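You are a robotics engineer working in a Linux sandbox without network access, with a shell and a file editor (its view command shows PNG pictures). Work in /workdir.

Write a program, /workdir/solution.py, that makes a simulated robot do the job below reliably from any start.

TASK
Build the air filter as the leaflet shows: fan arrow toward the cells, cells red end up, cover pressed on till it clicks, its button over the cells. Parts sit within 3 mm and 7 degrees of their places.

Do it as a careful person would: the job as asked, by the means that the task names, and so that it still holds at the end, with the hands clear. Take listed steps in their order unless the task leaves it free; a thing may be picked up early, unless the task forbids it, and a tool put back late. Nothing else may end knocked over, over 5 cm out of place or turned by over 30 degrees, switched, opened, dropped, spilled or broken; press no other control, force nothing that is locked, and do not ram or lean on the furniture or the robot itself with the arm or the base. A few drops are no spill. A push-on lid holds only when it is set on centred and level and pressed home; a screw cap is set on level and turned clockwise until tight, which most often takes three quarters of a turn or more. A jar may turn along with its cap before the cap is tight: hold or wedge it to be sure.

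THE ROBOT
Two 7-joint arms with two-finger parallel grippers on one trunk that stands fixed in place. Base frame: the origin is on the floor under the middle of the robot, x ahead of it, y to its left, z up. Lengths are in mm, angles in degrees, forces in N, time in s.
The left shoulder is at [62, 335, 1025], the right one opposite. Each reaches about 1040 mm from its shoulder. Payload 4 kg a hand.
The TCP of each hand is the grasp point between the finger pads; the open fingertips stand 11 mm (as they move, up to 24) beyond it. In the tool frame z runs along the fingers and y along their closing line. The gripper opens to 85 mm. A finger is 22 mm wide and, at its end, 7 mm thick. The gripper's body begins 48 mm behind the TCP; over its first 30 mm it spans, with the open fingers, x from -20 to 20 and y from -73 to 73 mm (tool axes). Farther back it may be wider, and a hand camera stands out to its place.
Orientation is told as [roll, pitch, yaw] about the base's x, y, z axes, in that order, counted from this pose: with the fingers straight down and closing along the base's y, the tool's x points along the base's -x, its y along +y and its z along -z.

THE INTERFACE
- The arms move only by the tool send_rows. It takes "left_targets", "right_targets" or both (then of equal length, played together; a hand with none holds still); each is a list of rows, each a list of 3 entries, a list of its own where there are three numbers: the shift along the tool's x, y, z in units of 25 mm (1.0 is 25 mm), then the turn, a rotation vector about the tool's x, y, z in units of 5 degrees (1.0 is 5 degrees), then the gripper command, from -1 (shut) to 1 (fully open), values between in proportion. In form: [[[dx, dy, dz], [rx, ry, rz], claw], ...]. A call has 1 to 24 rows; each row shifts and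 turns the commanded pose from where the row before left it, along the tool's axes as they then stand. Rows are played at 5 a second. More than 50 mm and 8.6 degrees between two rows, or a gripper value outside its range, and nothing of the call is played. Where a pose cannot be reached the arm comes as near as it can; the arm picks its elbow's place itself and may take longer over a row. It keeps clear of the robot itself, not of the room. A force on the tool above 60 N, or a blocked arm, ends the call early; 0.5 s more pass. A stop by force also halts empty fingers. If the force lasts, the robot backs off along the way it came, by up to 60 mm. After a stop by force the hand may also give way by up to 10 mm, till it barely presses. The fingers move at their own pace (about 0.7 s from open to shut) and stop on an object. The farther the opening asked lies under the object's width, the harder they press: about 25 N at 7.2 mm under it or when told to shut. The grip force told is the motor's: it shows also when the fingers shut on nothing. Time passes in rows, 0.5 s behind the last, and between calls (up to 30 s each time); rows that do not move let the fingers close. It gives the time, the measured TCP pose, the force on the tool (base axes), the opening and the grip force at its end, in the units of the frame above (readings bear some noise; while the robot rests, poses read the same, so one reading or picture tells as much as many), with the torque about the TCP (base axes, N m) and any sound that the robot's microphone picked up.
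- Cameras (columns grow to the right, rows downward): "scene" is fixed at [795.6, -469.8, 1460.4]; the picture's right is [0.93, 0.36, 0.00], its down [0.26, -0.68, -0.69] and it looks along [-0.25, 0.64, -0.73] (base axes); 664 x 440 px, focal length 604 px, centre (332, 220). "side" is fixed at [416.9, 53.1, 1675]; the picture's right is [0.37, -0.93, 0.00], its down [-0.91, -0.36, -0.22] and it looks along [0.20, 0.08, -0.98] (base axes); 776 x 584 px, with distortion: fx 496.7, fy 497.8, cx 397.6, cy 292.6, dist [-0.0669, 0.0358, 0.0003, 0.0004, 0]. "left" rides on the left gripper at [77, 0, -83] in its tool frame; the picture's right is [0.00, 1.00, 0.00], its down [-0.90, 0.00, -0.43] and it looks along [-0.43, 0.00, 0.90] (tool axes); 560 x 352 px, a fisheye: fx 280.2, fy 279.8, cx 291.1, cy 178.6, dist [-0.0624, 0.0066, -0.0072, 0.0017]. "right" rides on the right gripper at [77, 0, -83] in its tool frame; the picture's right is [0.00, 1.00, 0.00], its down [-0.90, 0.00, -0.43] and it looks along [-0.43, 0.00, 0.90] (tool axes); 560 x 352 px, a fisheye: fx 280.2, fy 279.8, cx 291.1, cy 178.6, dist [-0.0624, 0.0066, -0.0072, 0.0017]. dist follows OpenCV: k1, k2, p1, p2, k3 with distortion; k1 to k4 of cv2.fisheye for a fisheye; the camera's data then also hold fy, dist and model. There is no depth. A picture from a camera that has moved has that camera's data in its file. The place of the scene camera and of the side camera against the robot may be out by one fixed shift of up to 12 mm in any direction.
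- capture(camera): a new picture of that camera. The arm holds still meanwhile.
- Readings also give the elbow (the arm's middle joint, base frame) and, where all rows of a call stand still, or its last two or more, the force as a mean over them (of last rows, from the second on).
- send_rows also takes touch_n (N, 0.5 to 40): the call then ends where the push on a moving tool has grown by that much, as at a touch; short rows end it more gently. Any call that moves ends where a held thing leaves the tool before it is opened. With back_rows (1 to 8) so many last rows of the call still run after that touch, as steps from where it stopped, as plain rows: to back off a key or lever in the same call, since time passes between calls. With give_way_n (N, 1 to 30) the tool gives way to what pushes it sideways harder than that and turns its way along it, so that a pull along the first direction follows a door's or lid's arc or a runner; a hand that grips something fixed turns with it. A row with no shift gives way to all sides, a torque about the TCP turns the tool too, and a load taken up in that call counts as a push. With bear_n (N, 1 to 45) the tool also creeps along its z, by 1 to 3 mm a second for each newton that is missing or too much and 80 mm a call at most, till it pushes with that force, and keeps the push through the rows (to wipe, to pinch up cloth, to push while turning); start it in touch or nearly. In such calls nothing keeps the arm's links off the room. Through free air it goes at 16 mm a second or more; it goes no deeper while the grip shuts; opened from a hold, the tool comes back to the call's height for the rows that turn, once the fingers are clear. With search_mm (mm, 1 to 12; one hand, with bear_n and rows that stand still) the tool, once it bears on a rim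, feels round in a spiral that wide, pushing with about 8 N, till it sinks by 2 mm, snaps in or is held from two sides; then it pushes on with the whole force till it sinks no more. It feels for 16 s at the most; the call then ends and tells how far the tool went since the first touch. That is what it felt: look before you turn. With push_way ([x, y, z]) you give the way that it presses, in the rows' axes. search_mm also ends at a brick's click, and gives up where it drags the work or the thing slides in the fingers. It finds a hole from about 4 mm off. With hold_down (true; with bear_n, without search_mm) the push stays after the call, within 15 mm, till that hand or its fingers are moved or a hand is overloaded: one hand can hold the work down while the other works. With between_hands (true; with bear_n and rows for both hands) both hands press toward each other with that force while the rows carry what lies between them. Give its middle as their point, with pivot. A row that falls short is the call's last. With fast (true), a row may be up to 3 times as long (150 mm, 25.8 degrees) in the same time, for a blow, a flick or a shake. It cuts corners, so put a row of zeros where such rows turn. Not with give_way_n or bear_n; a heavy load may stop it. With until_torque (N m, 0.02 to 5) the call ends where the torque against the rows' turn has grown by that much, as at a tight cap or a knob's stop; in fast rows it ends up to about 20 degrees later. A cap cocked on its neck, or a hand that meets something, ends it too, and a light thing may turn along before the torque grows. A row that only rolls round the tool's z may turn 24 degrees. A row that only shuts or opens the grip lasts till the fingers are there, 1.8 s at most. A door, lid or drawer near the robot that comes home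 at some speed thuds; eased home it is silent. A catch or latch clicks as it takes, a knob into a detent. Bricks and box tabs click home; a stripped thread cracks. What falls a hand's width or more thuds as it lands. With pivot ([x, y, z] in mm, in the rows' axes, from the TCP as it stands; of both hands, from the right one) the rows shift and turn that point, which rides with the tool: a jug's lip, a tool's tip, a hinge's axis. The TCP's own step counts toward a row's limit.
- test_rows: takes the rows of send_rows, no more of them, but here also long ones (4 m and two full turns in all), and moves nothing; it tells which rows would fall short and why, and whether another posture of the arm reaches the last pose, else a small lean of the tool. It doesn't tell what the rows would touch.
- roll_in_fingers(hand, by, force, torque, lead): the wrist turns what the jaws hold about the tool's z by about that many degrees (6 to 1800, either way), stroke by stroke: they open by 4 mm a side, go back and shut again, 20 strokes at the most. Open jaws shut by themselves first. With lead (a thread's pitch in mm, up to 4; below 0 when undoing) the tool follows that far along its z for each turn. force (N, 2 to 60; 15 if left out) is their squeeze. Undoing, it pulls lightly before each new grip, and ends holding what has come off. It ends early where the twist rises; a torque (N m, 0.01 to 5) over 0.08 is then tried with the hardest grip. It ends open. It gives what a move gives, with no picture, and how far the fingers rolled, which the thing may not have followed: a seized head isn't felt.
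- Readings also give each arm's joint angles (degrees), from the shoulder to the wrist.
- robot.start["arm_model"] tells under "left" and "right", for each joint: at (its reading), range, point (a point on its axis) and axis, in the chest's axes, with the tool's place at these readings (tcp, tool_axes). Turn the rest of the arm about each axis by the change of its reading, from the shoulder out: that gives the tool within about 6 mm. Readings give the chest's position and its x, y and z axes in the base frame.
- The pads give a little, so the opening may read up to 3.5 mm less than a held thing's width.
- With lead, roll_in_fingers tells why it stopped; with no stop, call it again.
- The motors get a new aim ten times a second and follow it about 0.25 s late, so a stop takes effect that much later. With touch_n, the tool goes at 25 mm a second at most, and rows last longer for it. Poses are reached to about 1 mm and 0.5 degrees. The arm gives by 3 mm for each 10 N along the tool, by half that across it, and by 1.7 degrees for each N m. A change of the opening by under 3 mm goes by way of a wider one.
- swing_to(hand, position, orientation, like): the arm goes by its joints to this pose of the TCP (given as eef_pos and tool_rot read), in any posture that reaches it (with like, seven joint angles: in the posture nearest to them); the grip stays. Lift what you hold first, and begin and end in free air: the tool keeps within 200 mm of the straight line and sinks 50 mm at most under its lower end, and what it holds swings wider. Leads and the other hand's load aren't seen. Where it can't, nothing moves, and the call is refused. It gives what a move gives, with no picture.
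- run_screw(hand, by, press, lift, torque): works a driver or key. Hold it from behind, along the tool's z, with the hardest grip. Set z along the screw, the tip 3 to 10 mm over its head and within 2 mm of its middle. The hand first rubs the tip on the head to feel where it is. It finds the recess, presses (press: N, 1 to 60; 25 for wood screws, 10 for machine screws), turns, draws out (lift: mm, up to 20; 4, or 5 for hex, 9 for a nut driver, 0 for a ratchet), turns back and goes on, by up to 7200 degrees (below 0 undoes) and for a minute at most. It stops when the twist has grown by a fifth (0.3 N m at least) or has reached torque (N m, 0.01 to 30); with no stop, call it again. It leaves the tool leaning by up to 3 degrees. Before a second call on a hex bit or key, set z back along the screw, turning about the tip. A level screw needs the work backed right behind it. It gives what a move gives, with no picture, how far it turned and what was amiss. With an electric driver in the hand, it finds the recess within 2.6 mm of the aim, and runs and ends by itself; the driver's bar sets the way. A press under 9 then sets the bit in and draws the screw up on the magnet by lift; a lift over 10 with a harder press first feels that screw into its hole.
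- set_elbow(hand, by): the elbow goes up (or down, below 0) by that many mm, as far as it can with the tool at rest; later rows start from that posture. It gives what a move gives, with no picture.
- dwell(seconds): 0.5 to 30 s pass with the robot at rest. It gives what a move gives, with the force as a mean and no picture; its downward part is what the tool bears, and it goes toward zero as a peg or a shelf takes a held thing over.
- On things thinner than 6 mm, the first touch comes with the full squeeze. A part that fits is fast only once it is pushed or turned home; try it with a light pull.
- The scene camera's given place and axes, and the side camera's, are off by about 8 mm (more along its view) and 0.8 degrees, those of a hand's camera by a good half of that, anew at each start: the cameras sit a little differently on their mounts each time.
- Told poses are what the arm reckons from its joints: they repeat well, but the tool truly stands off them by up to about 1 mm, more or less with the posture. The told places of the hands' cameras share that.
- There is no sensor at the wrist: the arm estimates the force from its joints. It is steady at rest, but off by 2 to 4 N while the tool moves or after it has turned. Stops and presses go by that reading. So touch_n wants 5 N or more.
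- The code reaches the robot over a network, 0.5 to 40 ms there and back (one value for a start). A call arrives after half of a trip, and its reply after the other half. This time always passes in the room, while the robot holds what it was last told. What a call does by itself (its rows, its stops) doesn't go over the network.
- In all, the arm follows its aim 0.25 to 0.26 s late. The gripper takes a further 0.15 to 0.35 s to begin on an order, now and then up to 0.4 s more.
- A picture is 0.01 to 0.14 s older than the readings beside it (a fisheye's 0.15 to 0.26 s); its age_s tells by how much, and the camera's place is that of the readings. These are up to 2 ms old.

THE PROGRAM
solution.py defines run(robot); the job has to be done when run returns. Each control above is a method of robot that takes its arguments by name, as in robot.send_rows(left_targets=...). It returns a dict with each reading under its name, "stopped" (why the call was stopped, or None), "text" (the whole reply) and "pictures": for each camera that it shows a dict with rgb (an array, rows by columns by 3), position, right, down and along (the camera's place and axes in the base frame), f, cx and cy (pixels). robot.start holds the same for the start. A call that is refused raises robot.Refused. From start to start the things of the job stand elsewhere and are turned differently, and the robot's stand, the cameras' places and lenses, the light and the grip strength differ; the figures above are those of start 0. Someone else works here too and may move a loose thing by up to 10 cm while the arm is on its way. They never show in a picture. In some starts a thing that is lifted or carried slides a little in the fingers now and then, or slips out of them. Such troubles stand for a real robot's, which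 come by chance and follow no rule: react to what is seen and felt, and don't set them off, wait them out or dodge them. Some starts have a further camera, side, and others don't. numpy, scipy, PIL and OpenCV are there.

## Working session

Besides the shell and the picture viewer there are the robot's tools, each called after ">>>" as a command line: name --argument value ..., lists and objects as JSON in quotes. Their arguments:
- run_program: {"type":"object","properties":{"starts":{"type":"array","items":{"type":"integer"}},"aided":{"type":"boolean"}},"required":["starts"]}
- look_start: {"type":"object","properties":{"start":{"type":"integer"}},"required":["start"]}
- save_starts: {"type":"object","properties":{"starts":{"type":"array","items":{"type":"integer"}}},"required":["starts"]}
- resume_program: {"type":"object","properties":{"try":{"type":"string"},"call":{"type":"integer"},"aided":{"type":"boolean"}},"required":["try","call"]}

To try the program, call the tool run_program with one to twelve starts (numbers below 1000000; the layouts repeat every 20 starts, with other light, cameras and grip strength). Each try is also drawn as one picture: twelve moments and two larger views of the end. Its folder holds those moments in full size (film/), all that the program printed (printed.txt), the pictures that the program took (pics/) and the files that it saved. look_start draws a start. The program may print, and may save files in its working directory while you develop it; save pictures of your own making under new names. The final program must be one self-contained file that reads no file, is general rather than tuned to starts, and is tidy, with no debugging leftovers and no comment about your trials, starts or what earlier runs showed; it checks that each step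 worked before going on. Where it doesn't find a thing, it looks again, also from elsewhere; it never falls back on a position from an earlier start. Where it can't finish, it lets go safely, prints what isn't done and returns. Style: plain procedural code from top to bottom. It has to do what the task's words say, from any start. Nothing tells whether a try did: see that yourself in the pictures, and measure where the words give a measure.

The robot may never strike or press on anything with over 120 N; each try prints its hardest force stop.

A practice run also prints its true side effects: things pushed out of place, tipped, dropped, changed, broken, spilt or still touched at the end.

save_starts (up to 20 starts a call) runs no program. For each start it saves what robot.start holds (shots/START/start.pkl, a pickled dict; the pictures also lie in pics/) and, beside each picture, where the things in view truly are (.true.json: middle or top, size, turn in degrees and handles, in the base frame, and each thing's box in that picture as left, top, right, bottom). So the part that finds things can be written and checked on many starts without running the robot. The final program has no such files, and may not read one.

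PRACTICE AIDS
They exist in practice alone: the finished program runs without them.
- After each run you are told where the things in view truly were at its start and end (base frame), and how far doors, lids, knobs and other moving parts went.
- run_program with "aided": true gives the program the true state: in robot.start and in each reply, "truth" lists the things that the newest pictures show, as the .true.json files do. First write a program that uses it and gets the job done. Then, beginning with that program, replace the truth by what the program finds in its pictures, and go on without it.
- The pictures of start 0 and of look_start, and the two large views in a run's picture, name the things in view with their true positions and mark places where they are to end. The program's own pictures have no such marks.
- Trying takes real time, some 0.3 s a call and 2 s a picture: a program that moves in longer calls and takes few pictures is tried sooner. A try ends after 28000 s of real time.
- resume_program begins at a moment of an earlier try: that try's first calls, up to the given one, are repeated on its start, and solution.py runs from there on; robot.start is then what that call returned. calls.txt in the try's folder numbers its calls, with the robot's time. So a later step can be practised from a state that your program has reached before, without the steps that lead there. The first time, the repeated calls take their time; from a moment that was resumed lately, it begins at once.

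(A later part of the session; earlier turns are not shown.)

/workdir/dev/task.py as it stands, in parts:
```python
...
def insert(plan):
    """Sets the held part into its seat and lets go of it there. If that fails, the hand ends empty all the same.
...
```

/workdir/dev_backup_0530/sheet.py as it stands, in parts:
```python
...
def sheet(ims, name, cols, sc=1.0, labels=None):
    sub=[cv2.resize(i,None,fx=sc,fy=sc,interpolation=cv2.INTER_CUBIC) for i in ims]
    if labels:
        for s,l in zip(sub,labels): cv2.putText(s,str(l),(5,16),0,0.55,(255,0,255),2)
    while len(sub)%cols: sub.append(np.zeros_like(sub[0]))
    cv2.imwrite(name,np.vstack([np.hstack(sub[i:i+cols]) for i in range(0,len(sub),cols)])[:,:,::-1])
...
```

```bash
cd /workdir && cat dev/sheet.py && ls runs/030_start3016/pics | grep png | tr '\n' ' ' && echo && sed -n 860,1317p solution.py
```

```text
import sys, pickle, numpy as np, cv2
def sheet(ims, name, cols, sc=1.0, labels=None):
    sub=[cv2.resize(i,None,fx=sc,fy=sc,interpolation=cv2.INTER_CUBIC) for i in ims]
    if labels:
        for s,l in zip(sub,labels): cv2.putText(s,str(l),(5,16),0,0.55,(255,0,255),2)
    while len(sub)%cols: sub.append(np.zeros_like(sub[0]))
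    cv2.imwrite(name,np.vstack([np.hstack(sub[i:i+cols]) for i in range(0,len(sub),cols)])[:,:,::-1])
if __name__=='__main__':
    L=pickle.load(open(sys.argv[1]+'/log.pkl','rb'))
    idx=[i for i,p in enumerate(L) if any(p['tag'].startswith(k) or str(i)==k for k in sys.argv[4:])]
    sheet([L[i]['rgb'] for i in idx],'v/a.png',int(sys.argv[2]),float(sys.argv[3]),[f"{i} {L[i]['tag']}" for i in idx])
000_left.png 000_right.png 000_scene.png 000_side.png 005_left.png 008_left.png 010_left.png 013_left.png 015_left.png 021_right.png 024_right.png 026_right.png 029_right.png 031_right.png 034_right.png 036_right.png 039_right.png 041_right.png 044_right.png 048_left.png 051_left.png 053_left.png 056_left.png 058_left.png 064_right.png 070_right.png 074_right.png 077_right.png 086_right.png 089_right.png 095_right.png 099_right.png 103_right.png 109_right.png 114_right.png 119_left.png 124_left.png 128_left.png 131_left.png 136_left.png 139_right.png 145_right.png 148_right.png 151_right.png 158_right.png 160_right.png 166_right.png 171_right.png 174_right.png 177_right.png 179_right.png 188_right.png 191_right.png 194_right.png 199_right.png 201_right.png 212_right.png 216_right.png 223_right.png 234_right.png 238_right.png 241_right.png 244_right.png 248_left.png 256_left.png 260_left.png 270_right.png 272_right.png 276_right.png 280_left.png 292_left.png 297_left.png 307_right.png 313_right.png 316_right.png 319_right.png 324_right.png 326_right.png 331_right.png 334_right.png 337_right.png 349_right.png 
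        for twist in twists:
            pose = facing(hand, (*centre[:2], max(S["table"] + height, top_of(part) + 50)), twist) @ shift(-20, 0, 0)
            travel(hand, pulled_in(hand, pose, 705))
            views.append(look_past_load(hand))
        found = detect(kind, views, known(part), centre, height + 20, RESTS[kind])
        if found and found[0]["quality"] > LEAST[kind] + 0.25:
            break
    else:
        rivals = [] if part is S["housing"] else detect_aslant(kind, views, known(part), centre)
        found = rivals if rivals and (not found or rivals[0]["quality"] > 1.15 * found[0]["quality"]) else found
    if found:
        part.update(found[0])
    return bool(found) or not S["held"] and search_everywhere(part)


def search_everywhere(part):
    views = sweep("left", 30) + sweep("right", 30)
    found = detect(part["kind"], views, known(part), WORK_AREA, 400, RESTS[part["kind"]])
    if found:
        part.update(found[0])
    return bool(found)


def look_past_load(hand):
    """A picture. A held part is checked in it for having shifted or slid along the fingers, and then blanked out."""
    view, part = look(hand), S["held"]
    if not part:
        return view
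    axes = view["tool"][:3, :3]
    steady = fit(dict(part, pose=view["tool"] @ part["in hand"]), [view], known(part), (0, 1.4, 0, 0, 0, 0), axes)
    slid = fit(steady, [view], known(part), (0.7, 0.5, 9, 0, 0, 0), axes)
    sunk = (slid["pose"] - steady["pose"])[:3, 3] @ axes[:, 2] > 1.5 and slid["quality"] > 1.25 * steady["quality"]
    part.update(slid if sunk else steady)
    part["in hand"] = inv(view["tool"]) @ part["pose"]
    return without(view, part)


# ---------------------------------------------------------------- choosing how to grip and where to put down

WRIST_POINTS = np.vstack([ring(0, 50, z, 12)[:, :3] for z in (-85, -130, -200)]
                         + [box_grid((-24, -77, -80), (24, 77, -45), 4),
                            apply(shift(77, 0, -83) @ turn("y", -25), box_grid((-26, -26, -42), (32, 26, 8), 4))])


def gripper_points(width):
    tip, half = fingertip(width), width / 2
    points = [(x, side * (half + out), tip - back) for side in (-1, 1) for x in (-11, -4, 4, 11)
              for back in range(0, 40, 6) for out in (0, 7 + back / 5)]
    points += [(x, side * (half + out), tip - 44) for side in (-1, 1) for x in (-18, 18) for out in (8, 26)]
    return np.vstack([points, WRIST_POINTS])


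def strain(hand, T):
    """How near the arm comes to its limits at T and above it; infinite beyond them."""
    if not (in_reach(hand, T) and in_reach(hand, raised(T, LIFT))):
        return np.inf
    reach, _, twist = posture(hand, T)
    across = -T[1, 3] if hand == "left" else T[1, 3]
    stretch = max(0, abs(twist - 180) - 130) / 5 + max(0, reach - 690) / 8 + max(0, across - 100) / 30
    return stretch + slant(T) ** 2 / 40 + slant(T) / 4


def crowding(T, width, gap, around):
    """How near the gripper comes to the parts at T, shut on that width or open by gap; infinite if it would touch."""
    points = apply(T, np.vstack([gripper_points(width), gripper_points(width + gap)]))
    room = clearance(points, [part for part in around if norm(part["pose"][:2, 3] - T[:2, 3]) < 260])
    return 20 / room if room > 1.2 and points[:, 2].min() > S["table"] + 1.5 else np.inf


def uprightness(kind, pose):
    """1 for a part that stands upright, less by 1 for each quarter turn that it takes to stand it up."""
    if kind in ("dust filter", "carbon block"):
        return abs(pose[2, 2])
    return pose[2, 2] - abs(pose[2, 1]) * (kind == "cover")


def top_frames(part):
    """Frames in the part with z upmost and y across a width that the fingers span, with the part's size in each."""
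    spins = range(0, 90, 18) if part["kind"] == "cell" else [0]
    frames = [(turn("z", spin) @ cube, np.abs(cube[:3, :3].T) @ SIZE[part["kind"]]) for spin in spins for cube in CUBE]
    upmost = max((part["pose"] @ frame)[2, 2] for frame, _ in frames)
    return [(frame, size) for frame, size in frames if (part["pose"] @ frame)[2, 2] > upmost - 0.02 and size[1] < 60]


def grasps(part, around, stretched=False):
    """The ways to grip the part from above, cheapest first. Stretched ones lean farther, and sideways too."""
    kind, pose, ways = part["kind"], part["pose"], []
    upright = uprightness(kind, pose) > 0.7
    leans = range(-36, 37, 6) if upright and not stretched else range(-60, 61, 10)
    blind = {hand: 100 * (eye_for(kind, hand) != hand) for hand in HANDS}
    for frame, size in top_frames(part):
        full = {"cell": 12.5, "cover": 20}.get(kind, 14.5) if upright else min(size[2] - 2.5, 20)
        holds, alongs = [(full, 14), (full, 8)], [0, -3, 3, -6, 6]
        if part.get("aslant"):
            holds += [(0.7 * full, 8), (6, 8)]
            alongs += [-12, 12, -18, 18] if size[0] > 30 else []
        for lean, roll, along in itertools.product(leans, (0, -14, 14) if stretched else [0], alongs):
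            for rank, (depth, gap) in enumerate(holds):
                height = size[2] / 2 - depth + 11 * abs(np.sin(np.radians(lean))) + abs(roll) / 4
                grip = frame @ turn("x", roll) @ tool_at((along, 0, height), 0, lean) @ shift(0, 0, -fingertip(size[1]))
                awkward = abs(along) + abs(roll) + 25 * rank
                costs = {hand: strain(hand, pose @ grip) + awkward + blind[hand] for hand in HANDS}
                if min(costs.values()) == np.inf or clearance(apply(pose @ grip, WRIST_POINTS), [part]) < 3:
                    break
                crowded = 2 * crowding(pose @ grip, size[1], gap, around)
                if crowded < np.inf:
                    way = dict(frame=frame, grip=grip, size=size + (0, abs(roll) / 5, 0), gap=gap)
                    ways += [dict(way, hand=hand, cost=cost + crowded) for hand, cost in costs.items() if cost < np.inf]
                    break
    return sorted(ways, key=lambda way: way["cost"])


def seat_cost(kind, way, T):
    """The cost of working at the housing with the tool at T."""
    cost = strain(way["hand"], T)
    return cost + crowding(T, way["size"][1], 8, [S["housing"]]) if cost < np.inf and kind != "cover" else cost


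def alignment(kind, seat):
    """1 for a part that is turned as it has to be in the housing, less for one that isn't."""
    lengthwise = {"cell": 1, "fan": seat[0, 0], "cover": seat[0, 0]}.get(kind, abs(seat[0, 0]))
    return min(lengthwise, uprightness(kind, seat))


def plan_insertion(kind, slot, ways):
    """The cheapest of the ways that goes straight into the slot, with the part's seat in the housing's frame."""
    best = None
    for way, flip in itertools.product(ways, (0, 180)):
        if best and way["cost"] > best["cost"]:
            break
        seat = shift(*slot) @ turn("z", flip) @ inv(way["frame"])
        if alignment(kind, seat) > 0.9:
            target = S["housing"]["pose"] @ seat @ way["grip"]
            cost = way["cost"] + seat_cost(kind, way, target)
            if cost < (best["cost"] if best else np.inf):
                best = dict(way, seat=seat, target=target, cost=cost)
    return best


def free_spots(kind, around):
    """Roomy places among those that the parts came from, as near to both shoulders as can be."""
    grid = level_grid(S["bench"].mean((0, 1)), 240, 30, S["table"] + 10).reshape(-1, 3)
    spots = [(max(norm(spot - S["shoulder"][hand]) for hand in HANDS),
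              clearance(spot[None], around) - norm(SIZE[kind][:2]) / 2, spot)
             for spot in grid if cv2.pointPolygonTest(S["bench"], spot[:2].tolist(), True) > -10]
    spots.sort(key=lambda spot: max(spot[0], 680) / 3 - min(spot[1], 60))
    return [spot for _, room, spot in spots if room > 15][:6]


def plan_set_downs(kind, ways, around):
    """Ways to put the part on the table, tipped by each way's tip, cheapest first."""
    plans = []
    for (rank, spot), yaw in itertools.product(enumerate(free_spots(kind, around)), range(0, 360, 30)):
        options = []
        for way in ways:
            place = shift(*spot[:2], S["table"] + way["size"][0 if way["tip"] else 2] / 2)
            goal = place @ turn("z", yaw) @ turn("y", way["tip"]) @ inv(way["frame"])
            cost = strain(way["hand"], goal @ way["grip"])
            if cost < np.inf:
                cost += way["cost"] + rank + crowding(goal @ way["grip"], way["size"][1], 14, around)
                options.append(dict(way, goal=goal, cost=cost))
        plans += sorted(options, key=lambda plan: plan["cost"])[:1]
    return sorted((plan for plan in plans if plan["cost"] < np.inf), key=lambda plan: plan["cost"])


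def plan_move(part, slot, around, relay=True):
    """The next move for the part: into its slot, or upright again, or to a place from which one of these works."""
    kind, ways = part["kind"], grasps(part, around)
    plan = not part.get("aslant") and plan_insertion(kind, slot, ways)
    if plan:
        return plan
    ways = ways or grasps(part, around, stretched=True)
    tipping = [dict(way, tip=tip) for way in ways for tip in (-90, 90)
               if uprightness(kind, turn("y", tip) @ inv(way["frame"])) > uprightness(kind, inv(way["frame"])) + 0.5
               and (turn("y", tip) @ inv(way["frame"]) @ way["grip"])[2, 2] < -0.49]
    plans = plan_set_downs(kind, tipping[:24], around) if tipping else []
    if plans or not relay:
        return plans[0] if plans else None
    for plan in plan_set_downs(kind, [dict(way, tip=0) for way in ways[:8]], around)[:30]:
        if plan_move(dict(kind=kind, pose=plan["goal"]), slot, around, relay=False):
            return plan
    return None


# ---------------------------------------------------------------- picking and placing

def holding(hand):
    """Whether the fingers still press on something of the held part's width."""
    return -6 < opening(hand) - S["held"]["width"] < 3 and S["readings"][hand + "_gripper_force"] > 3


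def still_held(hand):
    """Whether the hand holds a part. If it has just lost one, this notes where, opens the fingers and lifts them."""
    part = S["held"]
    if not part or holding(hand):
        return bool(part)
    part.update(pose=shift(*(tool(hand) @ part["in hand"])[:2, 3], S["table"] + 20), astray=True)
    S["held"] = None
    set_opening(hand, max(part["width"], opening(hand)) + 8)
    rise(hand, S["table"] + 110)
    return False


def let_go(hand):
    """Opens a little and draws the hand up."""
    part, S["held"] = S["held"], None
    set_opening(hand, part["width"] + 8)
    rise(hand, max(tool(hand)[2, 3], top_of(part)) + LIFT)


def pick(part, plan):
    """Looks at the part from above, grips it and lifts it. False if it isn't as planned or isn't held."""
    hand, grip, width = plan["hand"], plan["grip"], plan["size"][1]
    planned, eye = part["pose"] @ grip, eye_for(part["kind"], hand)
    free_hand(eye)
    seen = eye != hand and relocate(part, eye)
    free_hand(hand)
    travel(hand, raised(planned, LIFT))
    if not (seen or confirm(part, [look(hand)])):
        part["astray"] = True
        return False
    T = part["pose"] @ grip
    if differ(T, planned):
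        return False
    S["claw"][hand] = (width + plan["gap"]) / 42.5 - 1
    move(hand, raised(T, LIFT), rest=3)
    move(hand, T, step=5, touch_n=8)
    if tool(hand)[2, 3] - T[2, 3] > 3:
        rise(hand, T[2, 3] + LIFT)
        part["astray"] = True
        return False
    settle(hand, T, [(0, 0, 20)])
    set_opening(hand, width - 9)
    play(hand, [S["aim"][hand]] * 2)
    part.update({"plan": plan, "width": width, "came from": part["pose"], "in hand": inv(grip), "aslant": False})
    S["held"] = part
    if holding(hand):
        view, gripped = look(hand), tool(hand) @ inv(grip)
        gripped[2, 3] = part["pose"][2, 3]
        axes = turn("z", heading(T))[:3, :3]
        part.update(fit(dict(part, pose=gripped), [view], others(part), (2, 1, 0, 0, 0, 0), axes))
        part["in hand"] = inv(view["tool"]) @ part["pose"]
        rise(hand, T[2, 3] + LIFT)
    return still_held(hand)


def carry(hand, pose):
    """Carries the held part to that pose, or as near as the arm reaches. False if it is lost on the way."""
    travel(hand, pulled_in(hand, pose @ inv(S["held"]["in hand"])), step=20)
    return still_held(hand)


def height_above(hand, pose):
    return (tool(hand) @ S["held"]["in hand"])[2, 3] - pose[2, 3]


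def lower(hand, pose):
    """Lowers the held part until it touches, to 4 mm under the pose at the most. True if it got down to the pose."""
    move(hand, raised(S["aim"][hand], -height_above(hand, pose) - 4), step=2, touch_n=7)
    return height_above(hand, pose) < 3


def set_down(hand, goal):
    """Stands the held part on the table."""
    part = S["held"]
    height = max(LIFT, tool(hand)[2, 3] - (goal @ inv(part["in hand"]))[2, 3])
    rise(hand, (goal @ inv(part["in hand"]))[2, 3] + height)
    if not (still_held(hand) and carry(hand, raised(goal, height))):
        return
    look_past_load(hand)
    move(hand, raised(goal, 12) @ inv(part["in hand"]), step=5, touch_n=8)
    lower(hand, goal)
    if still_held(hand):
        part["astray"] = abs(height_above(hand, goal)) > 4
        part["pose"] = shift(*(tool(hand) @ part["in hand"] - goal)[:2, 3], 0) @ goal
        let_go(hand)


def put_aside(plan):
    """Gets rid of the held part at a free place."""
    part = S["held"]
    plans = plan_set_downs(part["kind"], [dict(plan, tip=0)], others(part))
    set_down(plan["hand"], plans[0]["goal"] if plans else part["came from"])


def approach(plan):
    """Brings the held part to just over its seat, checking the housing's place on the way. False if that fails."""
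    hand, seat, part, housing = plan["hand"], plan["seat"], S["held"], S["housing"]
    kind = part["kind"]
    beside = [housing["pose"] @ shift(0, side * (40 + SIZE[kind][1]), LIFT) @ seat for side in (-1, 1)]
    beside.sort(key=lambda pose: (not in_reach(hand, pose @ plan["grip"]), norm(pose[:3, 3] - tool(hand)[:3, 3])))
    if not carry(hand, beside[0]):
        return False
    housing["astray"] = not (confirm(housing, [look_past_load(hand)]) or relocate(housing, hand))
    if not still_held(hand) or housing["astray"]:
        return False
    T = housing["pose"] @ seat @ plan["grip"]
    if differ(T, plan["target"]) and seat_cost(kind, plan, T) == np.inf:
        return False
    if not carry(hand, raised(housing["pose"], LIFT) @ seat):
        return False
    S["clicked"] = False
    over = raised(seat, 18 - seat[2, 3] + SIZE[kind][2] / 2)
    if not move(hand, housing["pose"] @ over @ inv(part["in hand"]), step=5, rest=3, touch_n=7):
        return False
    fitted = fit(housing, [look_past_load(hand)], [], (1.4, 1.4, 0, 0, 0, 1))
    if fitted["seen"] > 80:
        if fitted["quality"] < LEAST["housing"]:
            return False
        housing.update(fitted)
    underside = corners(kind)[apply(seat, corners(kind))[:, 2] < seat[2, 3]]
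    settle(hand, housing["pose"] @ over @ inv(part["in hand"]), apply(part["in hand"], underside))
    return still_held(hand)


def push_home(hand, goal):
    """Lowers the held part into its seat, feeling for the way in if it sticks. False if it doesn't get down."""
    cover = S["held"]["kind"] == "cover"
    if not lower(hand, goal) and holding(hand):
        look_past_load(hand)
        if (cover or height_above(hand, goal) >= 3) and not S["clicked"]:
            press(hand, 8, 2, search_mm=4)
    if not still_held(hand):
        return False
    if not cover:
        return height_above(hand, goal) < 3
    if height_above(hand, goal) >= 4 and not S["clicked"]:
        return False
    press(hand, 25, 8)
    if not S["clicked"]:
        press(hand, 40, 8)
    return True


def insert(plan):
    """Sets the held part into its seat and lets go of it there. If that fails, the hand ends empty all the same.

    A cover that has met something may have tilted in the fingers, so it gets one try for each grip.
    """
    hand, part = plan["hand"], S["held"]
    for _ in range(1 if part["kind"] == "cover" else 3):
        if approach(plan) and push_home(hand, S["housing"]["pose"] @ plan["seat"]):
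            part["pose"] = S["housing"]["pose"] @ plan["seat"]
            let_go(hand)
            return True
        if still_held(hand):
            rise(hand, tool(hand)[2, 3] + LIFT - height_above(hand, S["housing"]["pose"] @ plan["seat"]))
        if not still_held(hand):
            return False
    put_aside(plan)
    return False


def sits_in(part, slot, hand):
    """Whether the hand's camera shows the part in that slot; a cover must have clicked too."""
    kind, housing, view = part["kind"], S["housing"], look(hand)
    if kind != "cover":
        housing.update(fit(housing, [without(view, part)], [], (1.4, 1.4, 0, 0, 0, 1)))
    elif not S["clicked"]:
        return False
    place = housing["pose"] @ shift(*slot)
    found = fit(dict(kind=kind, pose=place), [view], [housing], (1.4, 1.4, 1, 0, 0, 0 if kind == "cell" else 1))
    return found["quality"] >= (0.14 if kind == "cell" else 0.24) and norm(found["pose"][:3, 3] - place[:3, 3]) < 2.8


def lies_home(part, slot):
    """Whether the part, as it was last seen, is in that slot."""
    seat = inv(S["housing"]["pose"]) @ part["pose"]
    fast = part["kind"] != "cover" or S["clicked"]
    return fast and norm(seat[:3, 3] - slot) < 2.2 and alignment(part["kind"], seat) > 0.99


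def install(kind, slot):
    """Does one step of the leaflet. Returns the part that is then in the slot, or None if it can't be done."""
    S["clicked"] = False
    for _ in range(18):
        loose = [part for part in S["parts"] if part["kind"] == kind]
        astray = [part for part in [S["housing"]] + loose if part.get("astray")]
        if not loose:
            part = dict(kind=kind)
            if not search_everywhere(part):
                return None
            S["parts"].append(part)
        elif astray:
            part = astray[0]
            hand = eye_for(part["kind"], min(HANDS, key=lambda hand: norm(part["pose"][:3, 3] - S["shoulder"][hand])))
            free_hand(hand)
            part["astray"] = False
            if not relocate(part, hand):
                if part is S["housing"]:
                    return None
                S["parts"] = others(part)
            elif part is not S["housing"] and lies_home(part, slot):
                return part
        elif kind == "cover" and S["clicked"]:
            return None
        else:
            plans = [(plan, part) for part in loose for plan in [plan_move(part, slot, others(part))] if plan]
            if not plans:
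                for part in loose:
                    part["astray"] = True
                continue
            plan, part = min(plans, key=lambda pair: (not pair[1].get("aslant"), "goal" in pair[0], pair[0]["cost"]))
            if not pick(part, plan):
                continue
            if "goal" in plan:
                set_down(plan["hand"], plan["goal"])
            elif insert(plan):
                if sits_in(part, slot, plan["hand"]):
                    return part
                part["astray"] = True
    return None


def start_up(robot):
    chest, axes = np.array(robot.start["chest position"]), np.array(robot.start["chest axes"])
    S.clear()
    S.update(robot=robot, readings=dict(robot.start), clicked=False, held=None, parts=[], placed=[], table=0.0)
    S["offset"] = {hand: 0.0 for hand in HANDS}
    S["glare"] = {hand: 0.0 for hand in HANDS}
    S["shoulder"] = {hand: chest + np.array(robot.start["arm_model"][hand]["point"][1]) @ axes for hand in HANDS}
    S["aim"] = {hand: tool(hand) for hand in HANDS}
    S["claw"] = {hand: 1.0 for hand in HANDS}
    S["mount"] = {hand: np.eye(4) for hand in HANDS}
    rebuild_housing()


def build():
    """Follows the leaflet for as long as each step works."""
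    for kind, slot in STEPS:
        part = install(kind, slot)
        if not part:
            return
        S["parts"] = others(part)
        S["placed"].append((kind, slot))
        rebuild_housing()


def withdraw():
    """Puts down what is still held and takes both hands up and away."""
    S["aim"] = {hand: tool(hand) for hand in HANDS}
    if S["held"] and still_held(S["held"]["plan"]["hand"]):
        put_aside(S["held"]["plan"])
    for hand in HANDS:
        rise(hand, S["table"] + 110)
        park(hand)


def run(robot):
    start_up(robot)
    try:
        if take_stock():
            build()
    except robot.Refused as refusal:
        print("The robot refused a move:", refusal)
    withdraw()
    missing = [kind for kind, _ in STEPS[len(S["placed"]):]]
    print("Not fitted: " + ", ".join(missing) if missing else "The air filter is built.")
```

View /workdir/runs/030_start3016/film.png

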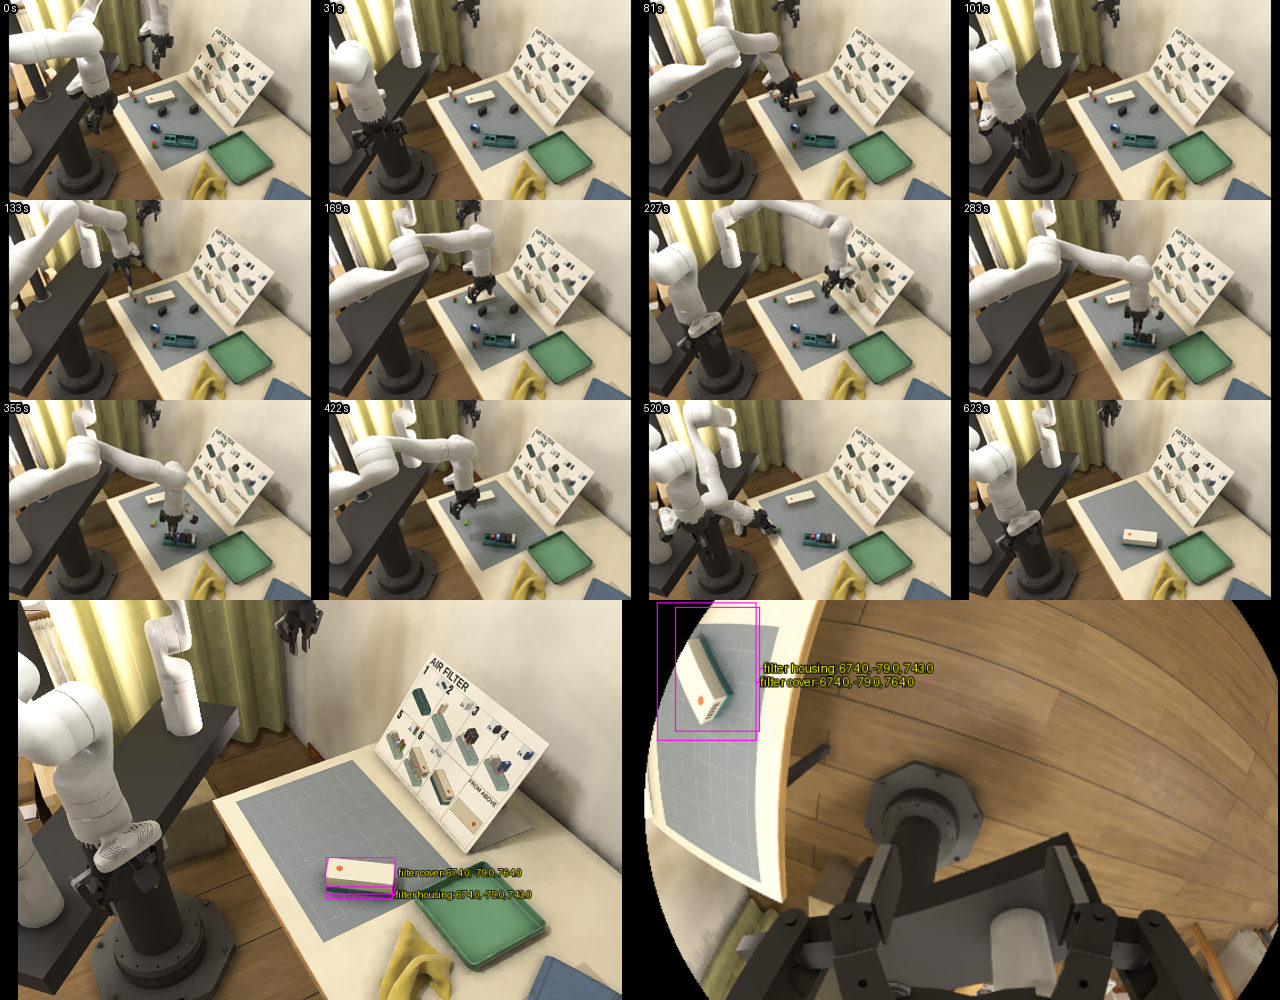

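```bash
cd /workdir && cat > dev/handsheet.py <<'E'
import sys, glob, os, cv2
sys.path.insert(0,'dev')
from sheet import sheet
for s in sys.argv[1:]:
    fs=[f for f in sorted(glob.glob(f'runs/030_start{s}/pics/*.png')) if not os.path.basename(f).startswith('000')]
    fs=fs[15:]
    sheet([cv2.imread(f)[:,:,::-1].copy() for f in fs], f'v/h{s}.png', 7, 0.5, [os.path.basename(f)[:-4] for f in fs])
    print(s,len(fs))
E
python3 dev/handsheet.py 3010 3011 3012 3013 3014 3015 3016 3017 3018 3019
python3 - <<'E'
import numpy as np
R={3010:((615,-78,105),[(630,-132,-75),(625,-113,104),(619,-90,105),(613,-70,105),(607,-49,None),(602,-26,None),(615,-78,105)]),
3011:((647,196,133),[(686,155,-46),(672,169,-46),(656,187,-46),(641,202,133),(627,218,None),(610,235,None),(647,196,134)]),
3012:((555,66,-64),[(530,117,116),(540,99,116),(549,77,115),(558,58,-64),(568,40,None),(578,18,None),(555,66,-64)]),
3013:((701,-26,-129),[(736,18,-129),(724,2,-129),(709,-16,-129),(696,-33,-129),(683,-49,None),(668,-68,None),(701,-26,-128)]),
3014:((703,84,-132),[(742,126,-132),(728,111,-132),(712,94,-133),(698,77,-132),(683,63,None),(668,44,None),(703,84,-132)]),
3015:((705,163,-7),[(648,170,174),(669,168,-7),(692,165,173),(713,162,-7),(735,159,None),(757,157,None),(705,163,-6)]),
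3016:((674,-79,-172),[(730,-72,8),(711,-74,-172),(687,-78,-171),(666,-80,-172),(644,-84,None),(622,-87,None),(674,-79,-172)]),
3017:((574,-77,83),[(567,-132,83),(569,-113,83),(572,-89,-97),(575,-68,83),(578,-47,None),(580,-24,None),(574,-77,83)]),
3018:((528,34,-129),[(564,78,51),(551,63,-129),(536,44,51),(523,27,-129),(508,11,None),(494,-8,None),(528,34,-129)]),
3019:((547,18,-174),[(603,23,-174),(583,21,6),(560,19,6),(539,17,-174),(517,15,None),(494,12,None),(547,18,-174)])}
X=[-56.6,-36.5,-12.9,8.6,30.2,53,0]
for s,((x,y,a),P) in R.items():
    c,n=np.cos(np.radians(a)),np.sin(np.radians(a))
    d=[np.hypot(px-x-k*c,py-y-k*n) for (px,py,_),k in zip(P,X)]
    t=[abs((b-a+m/2)%m-m/2) for (_,_,b),m in zip(P,(180,180,180,360,0,0,360)) if b is not None]
    print(s,np.round(d,1),t)
E
```

```text
3010 41
3011 44
3012 41
3013 47
3014 43
3015 53
3016 63
3017 43
3018 57
3019 40
3010 [0.8 0.6 0.8 0.4 0.3 1.1 0. ] [0.0, 1.0, 0.0, 0.0, 0.0]
3011 [0.6 0.3 0.5 0.3 0.6 0.9 0. ] [1.0, 1.0, 1.0, 0.0, 1.0]
3012 [0.2 1.  0.7 0.8 1.2 0.4 0. ] [0.0, 0.0, 1.0, 0.0, 0.0]
3013 [0.6 0.4 0.1 0.5 1.1 0.9 0. ] [0.0, 0.0, 0.0, 0.0, 1.0]
3014 [1.1 0.6 0.6 1.  1.5 0.8 0. ] [0.0, 0.0, 1.0, 0.0, 0.0]
3015 [0.8 0.6 0.5 0.5 0.3 0.8 0. ] [1.0, 0.0, 0.0, 0.0, 1.0]
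3016 [0.9 0.9 0.8 0.6 0.8 0.8 0. ] [0.0, 0.0, 1.0, 0.0, 0.0]
3017 [1.2 0.6 0.9 0.5 0.3 0.6 0. ] [0.0, 0.0, 0.0, 0.0, 0.0]
3018 [0.4 0.6 0.1 0.5 1.1 1.  0. ] [0.0, 0.0, 0.0, 0.0, 0.0]
3019 [1.  0.9 0.4 0.6 0.2 0.5 0. ] [0.0, 0.0, 0.0, 0.0, 0.0]
```

View /workdir/v/h3016.png

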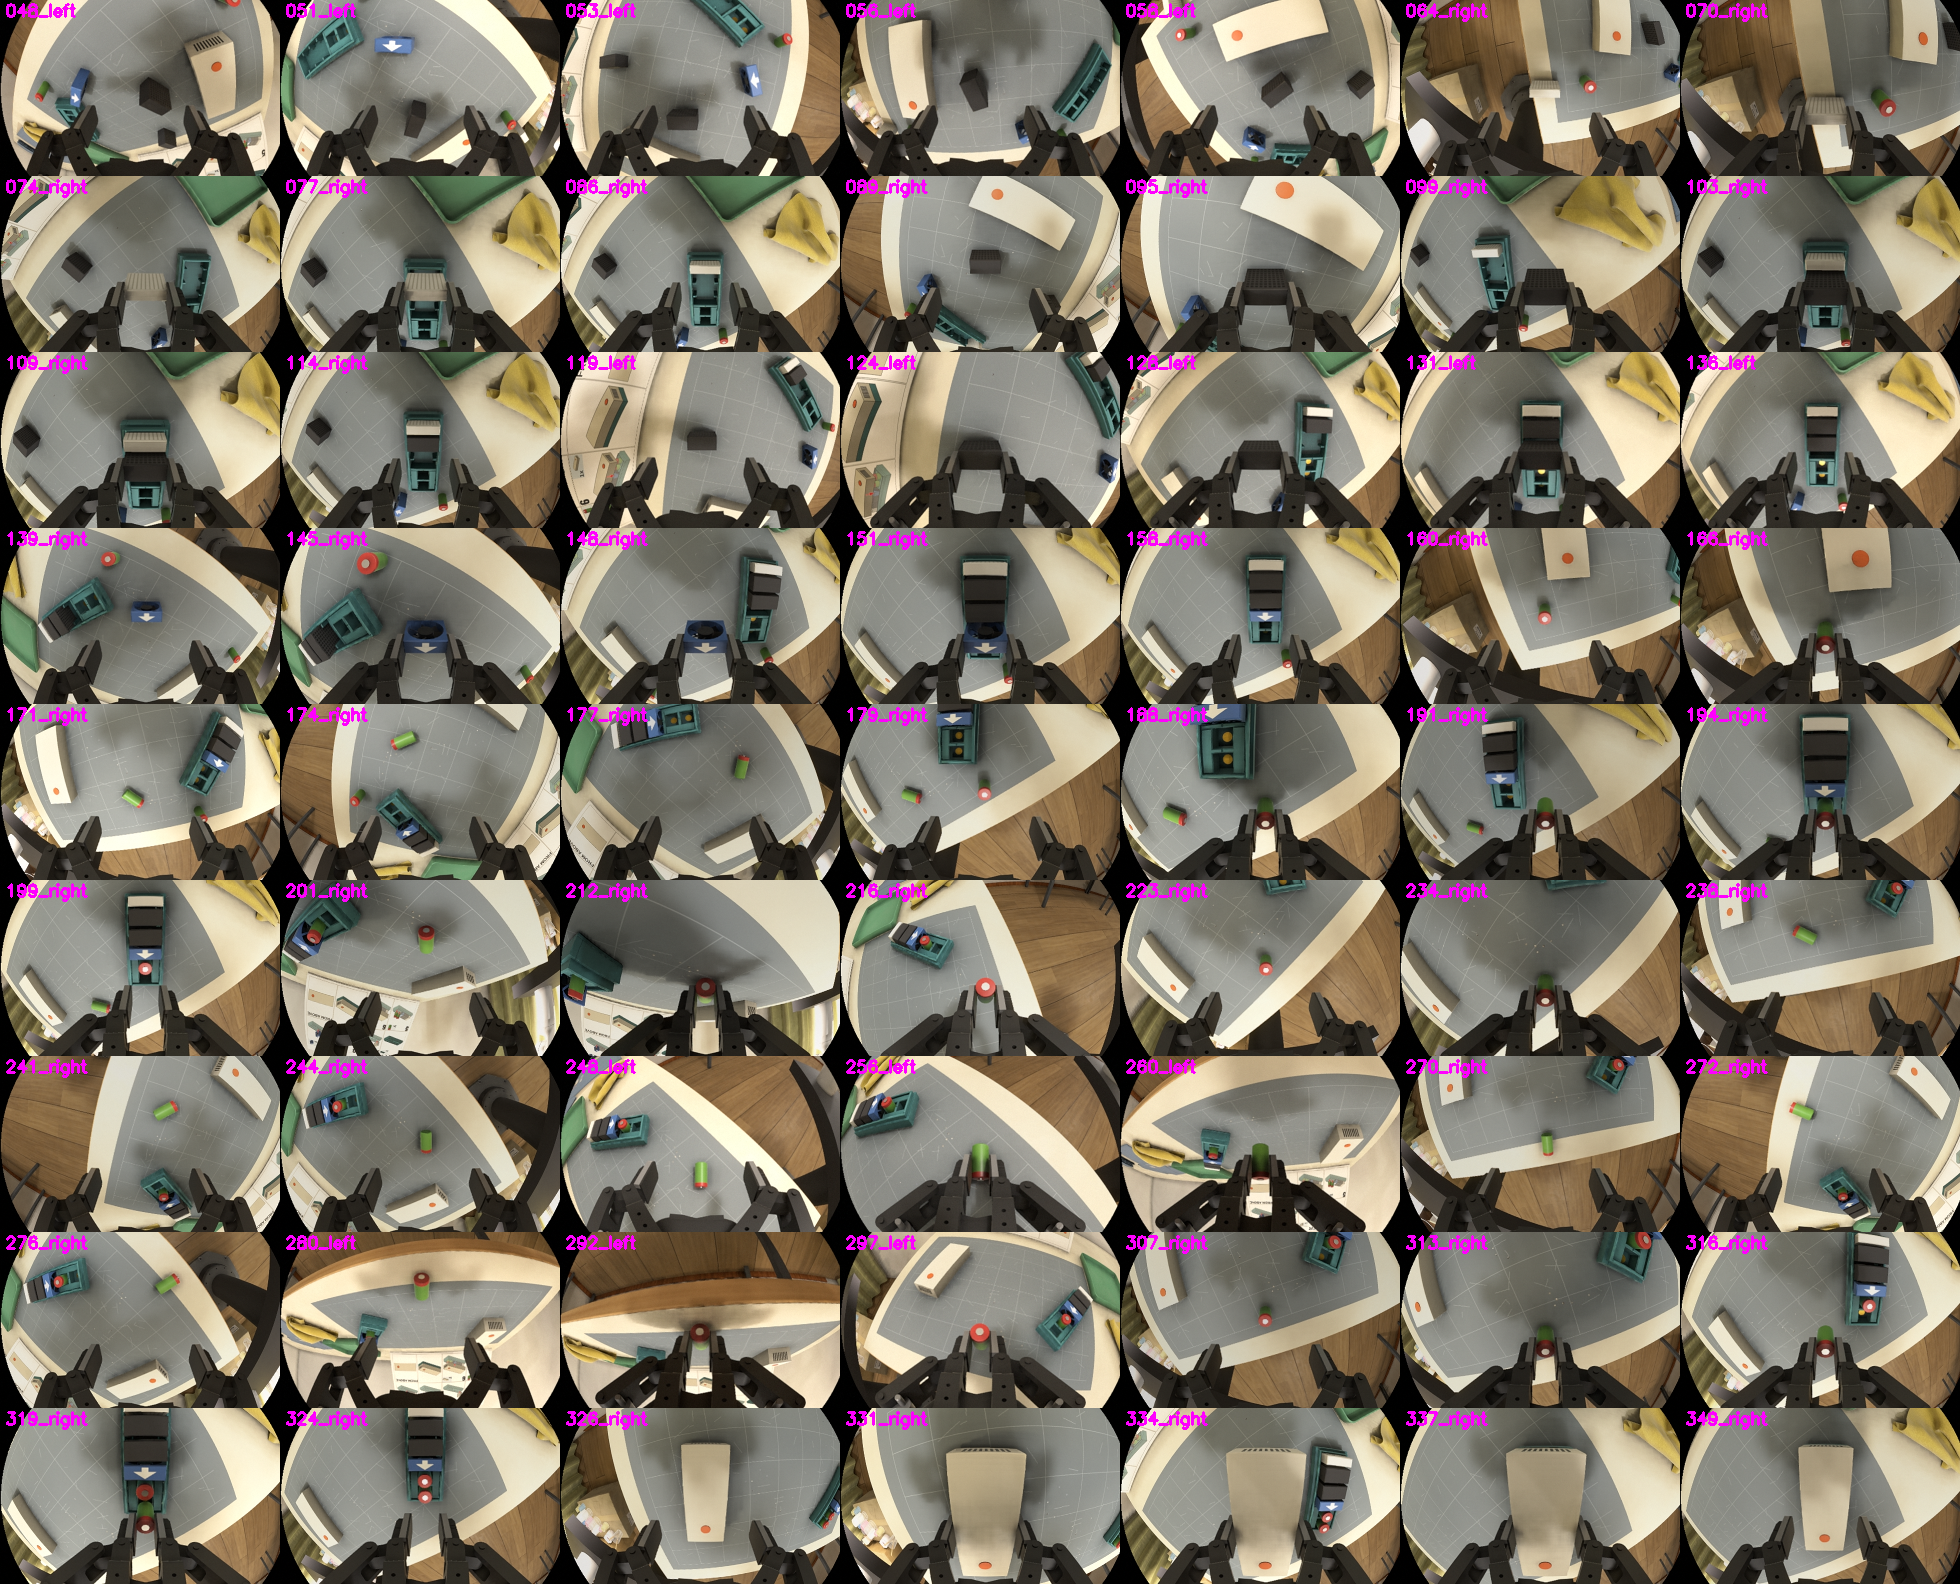

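View /workdir/v/h3018.png

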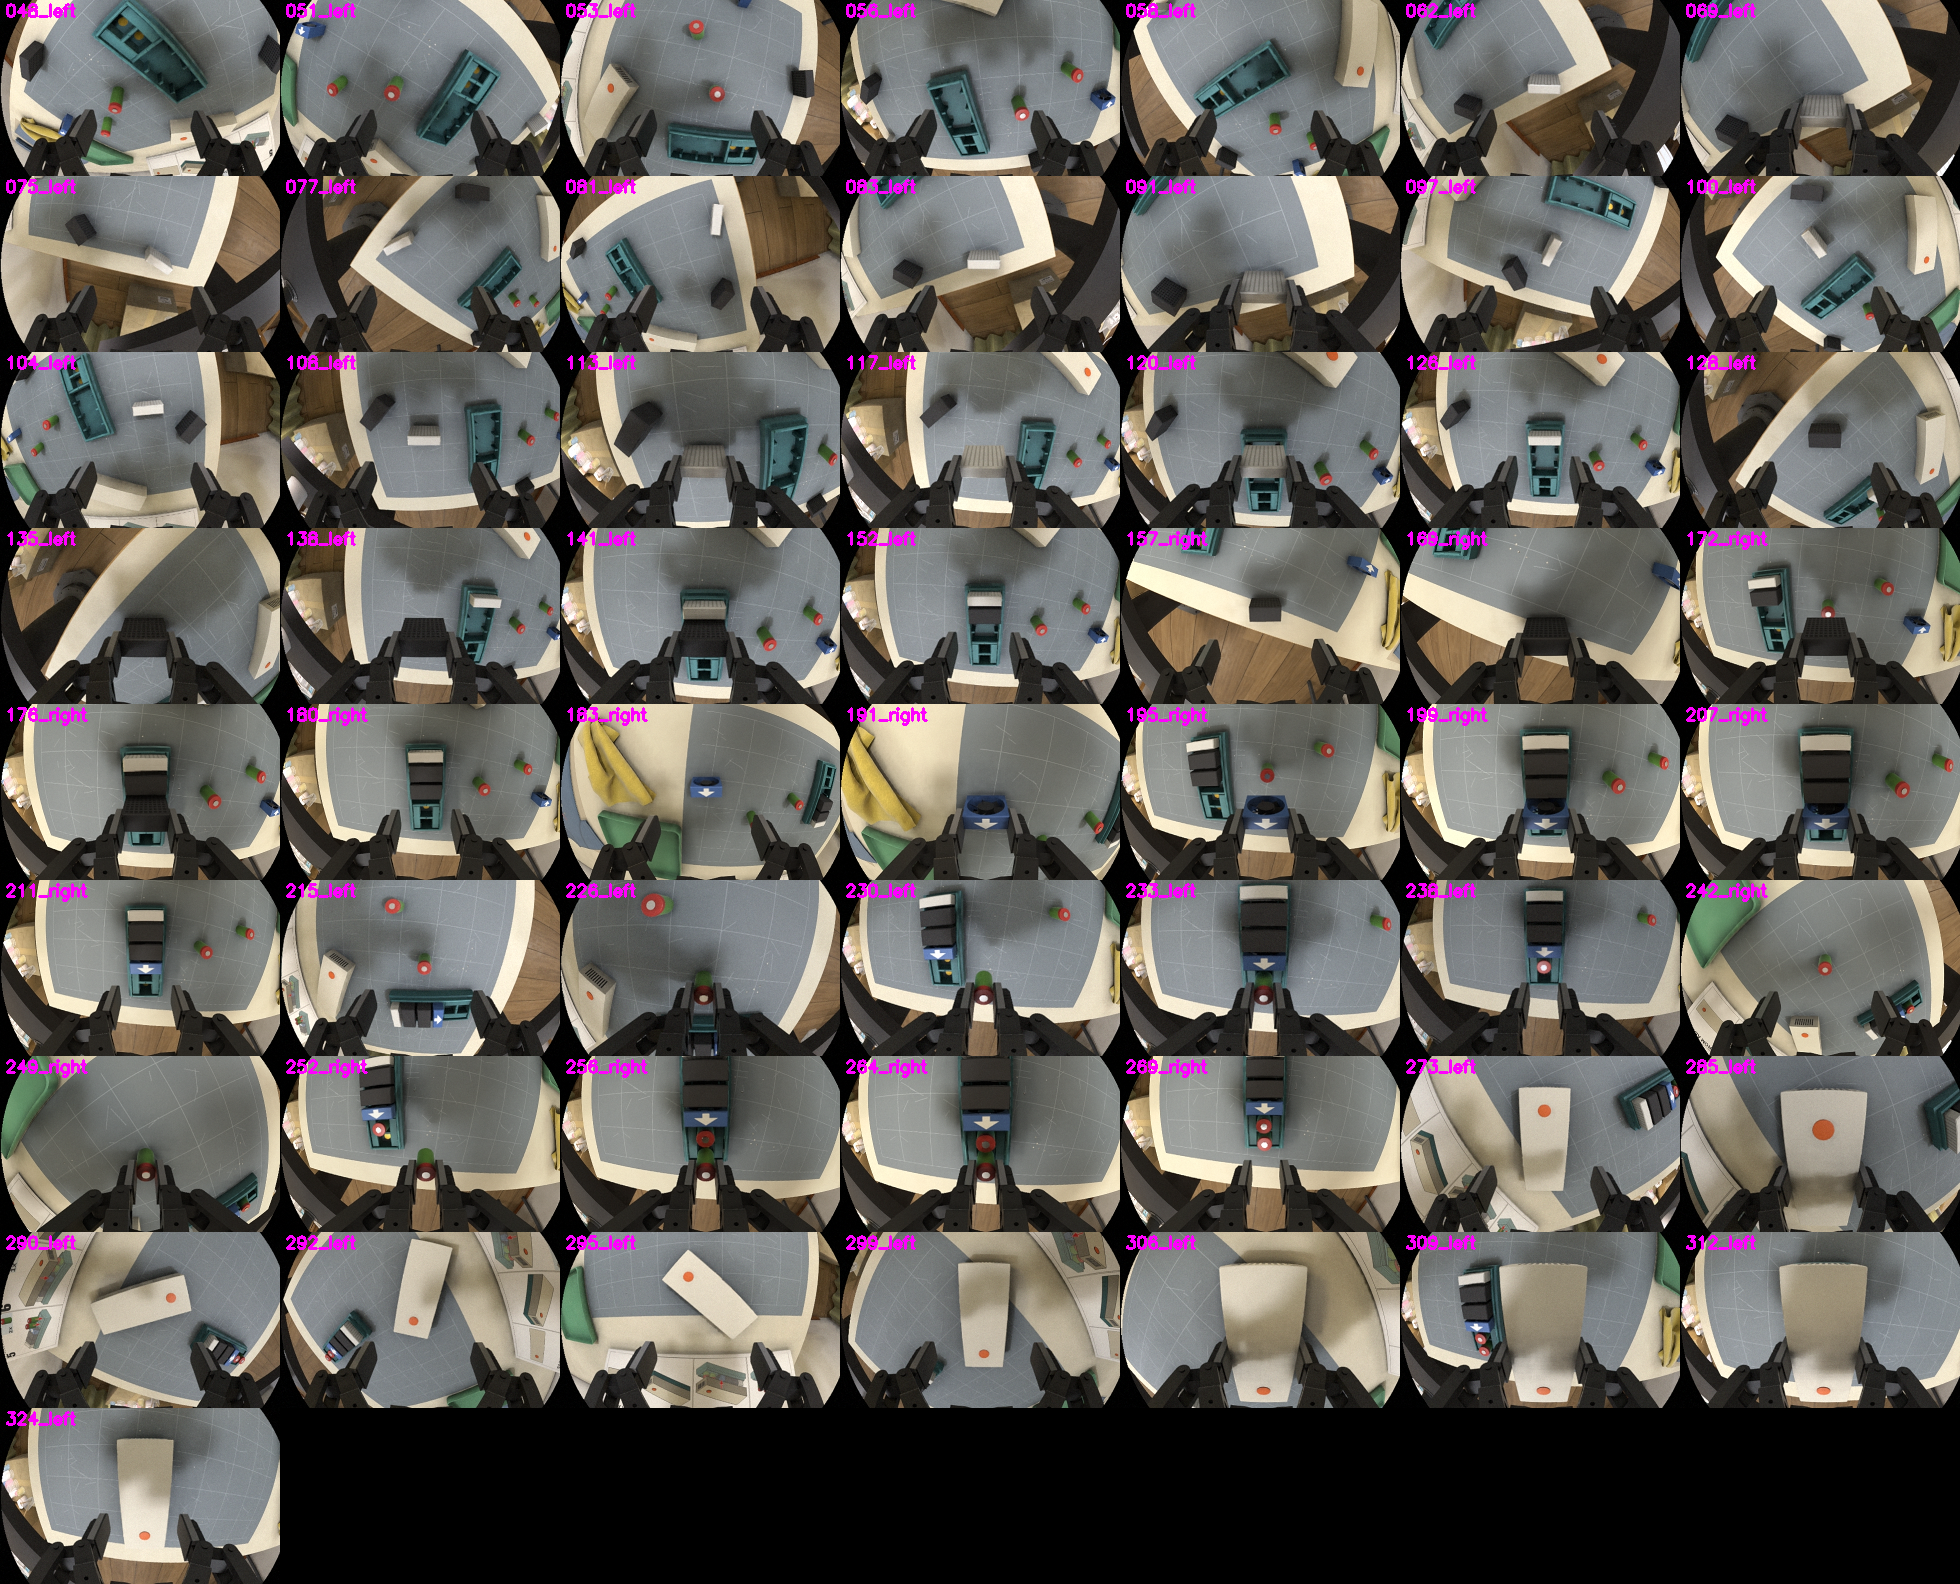

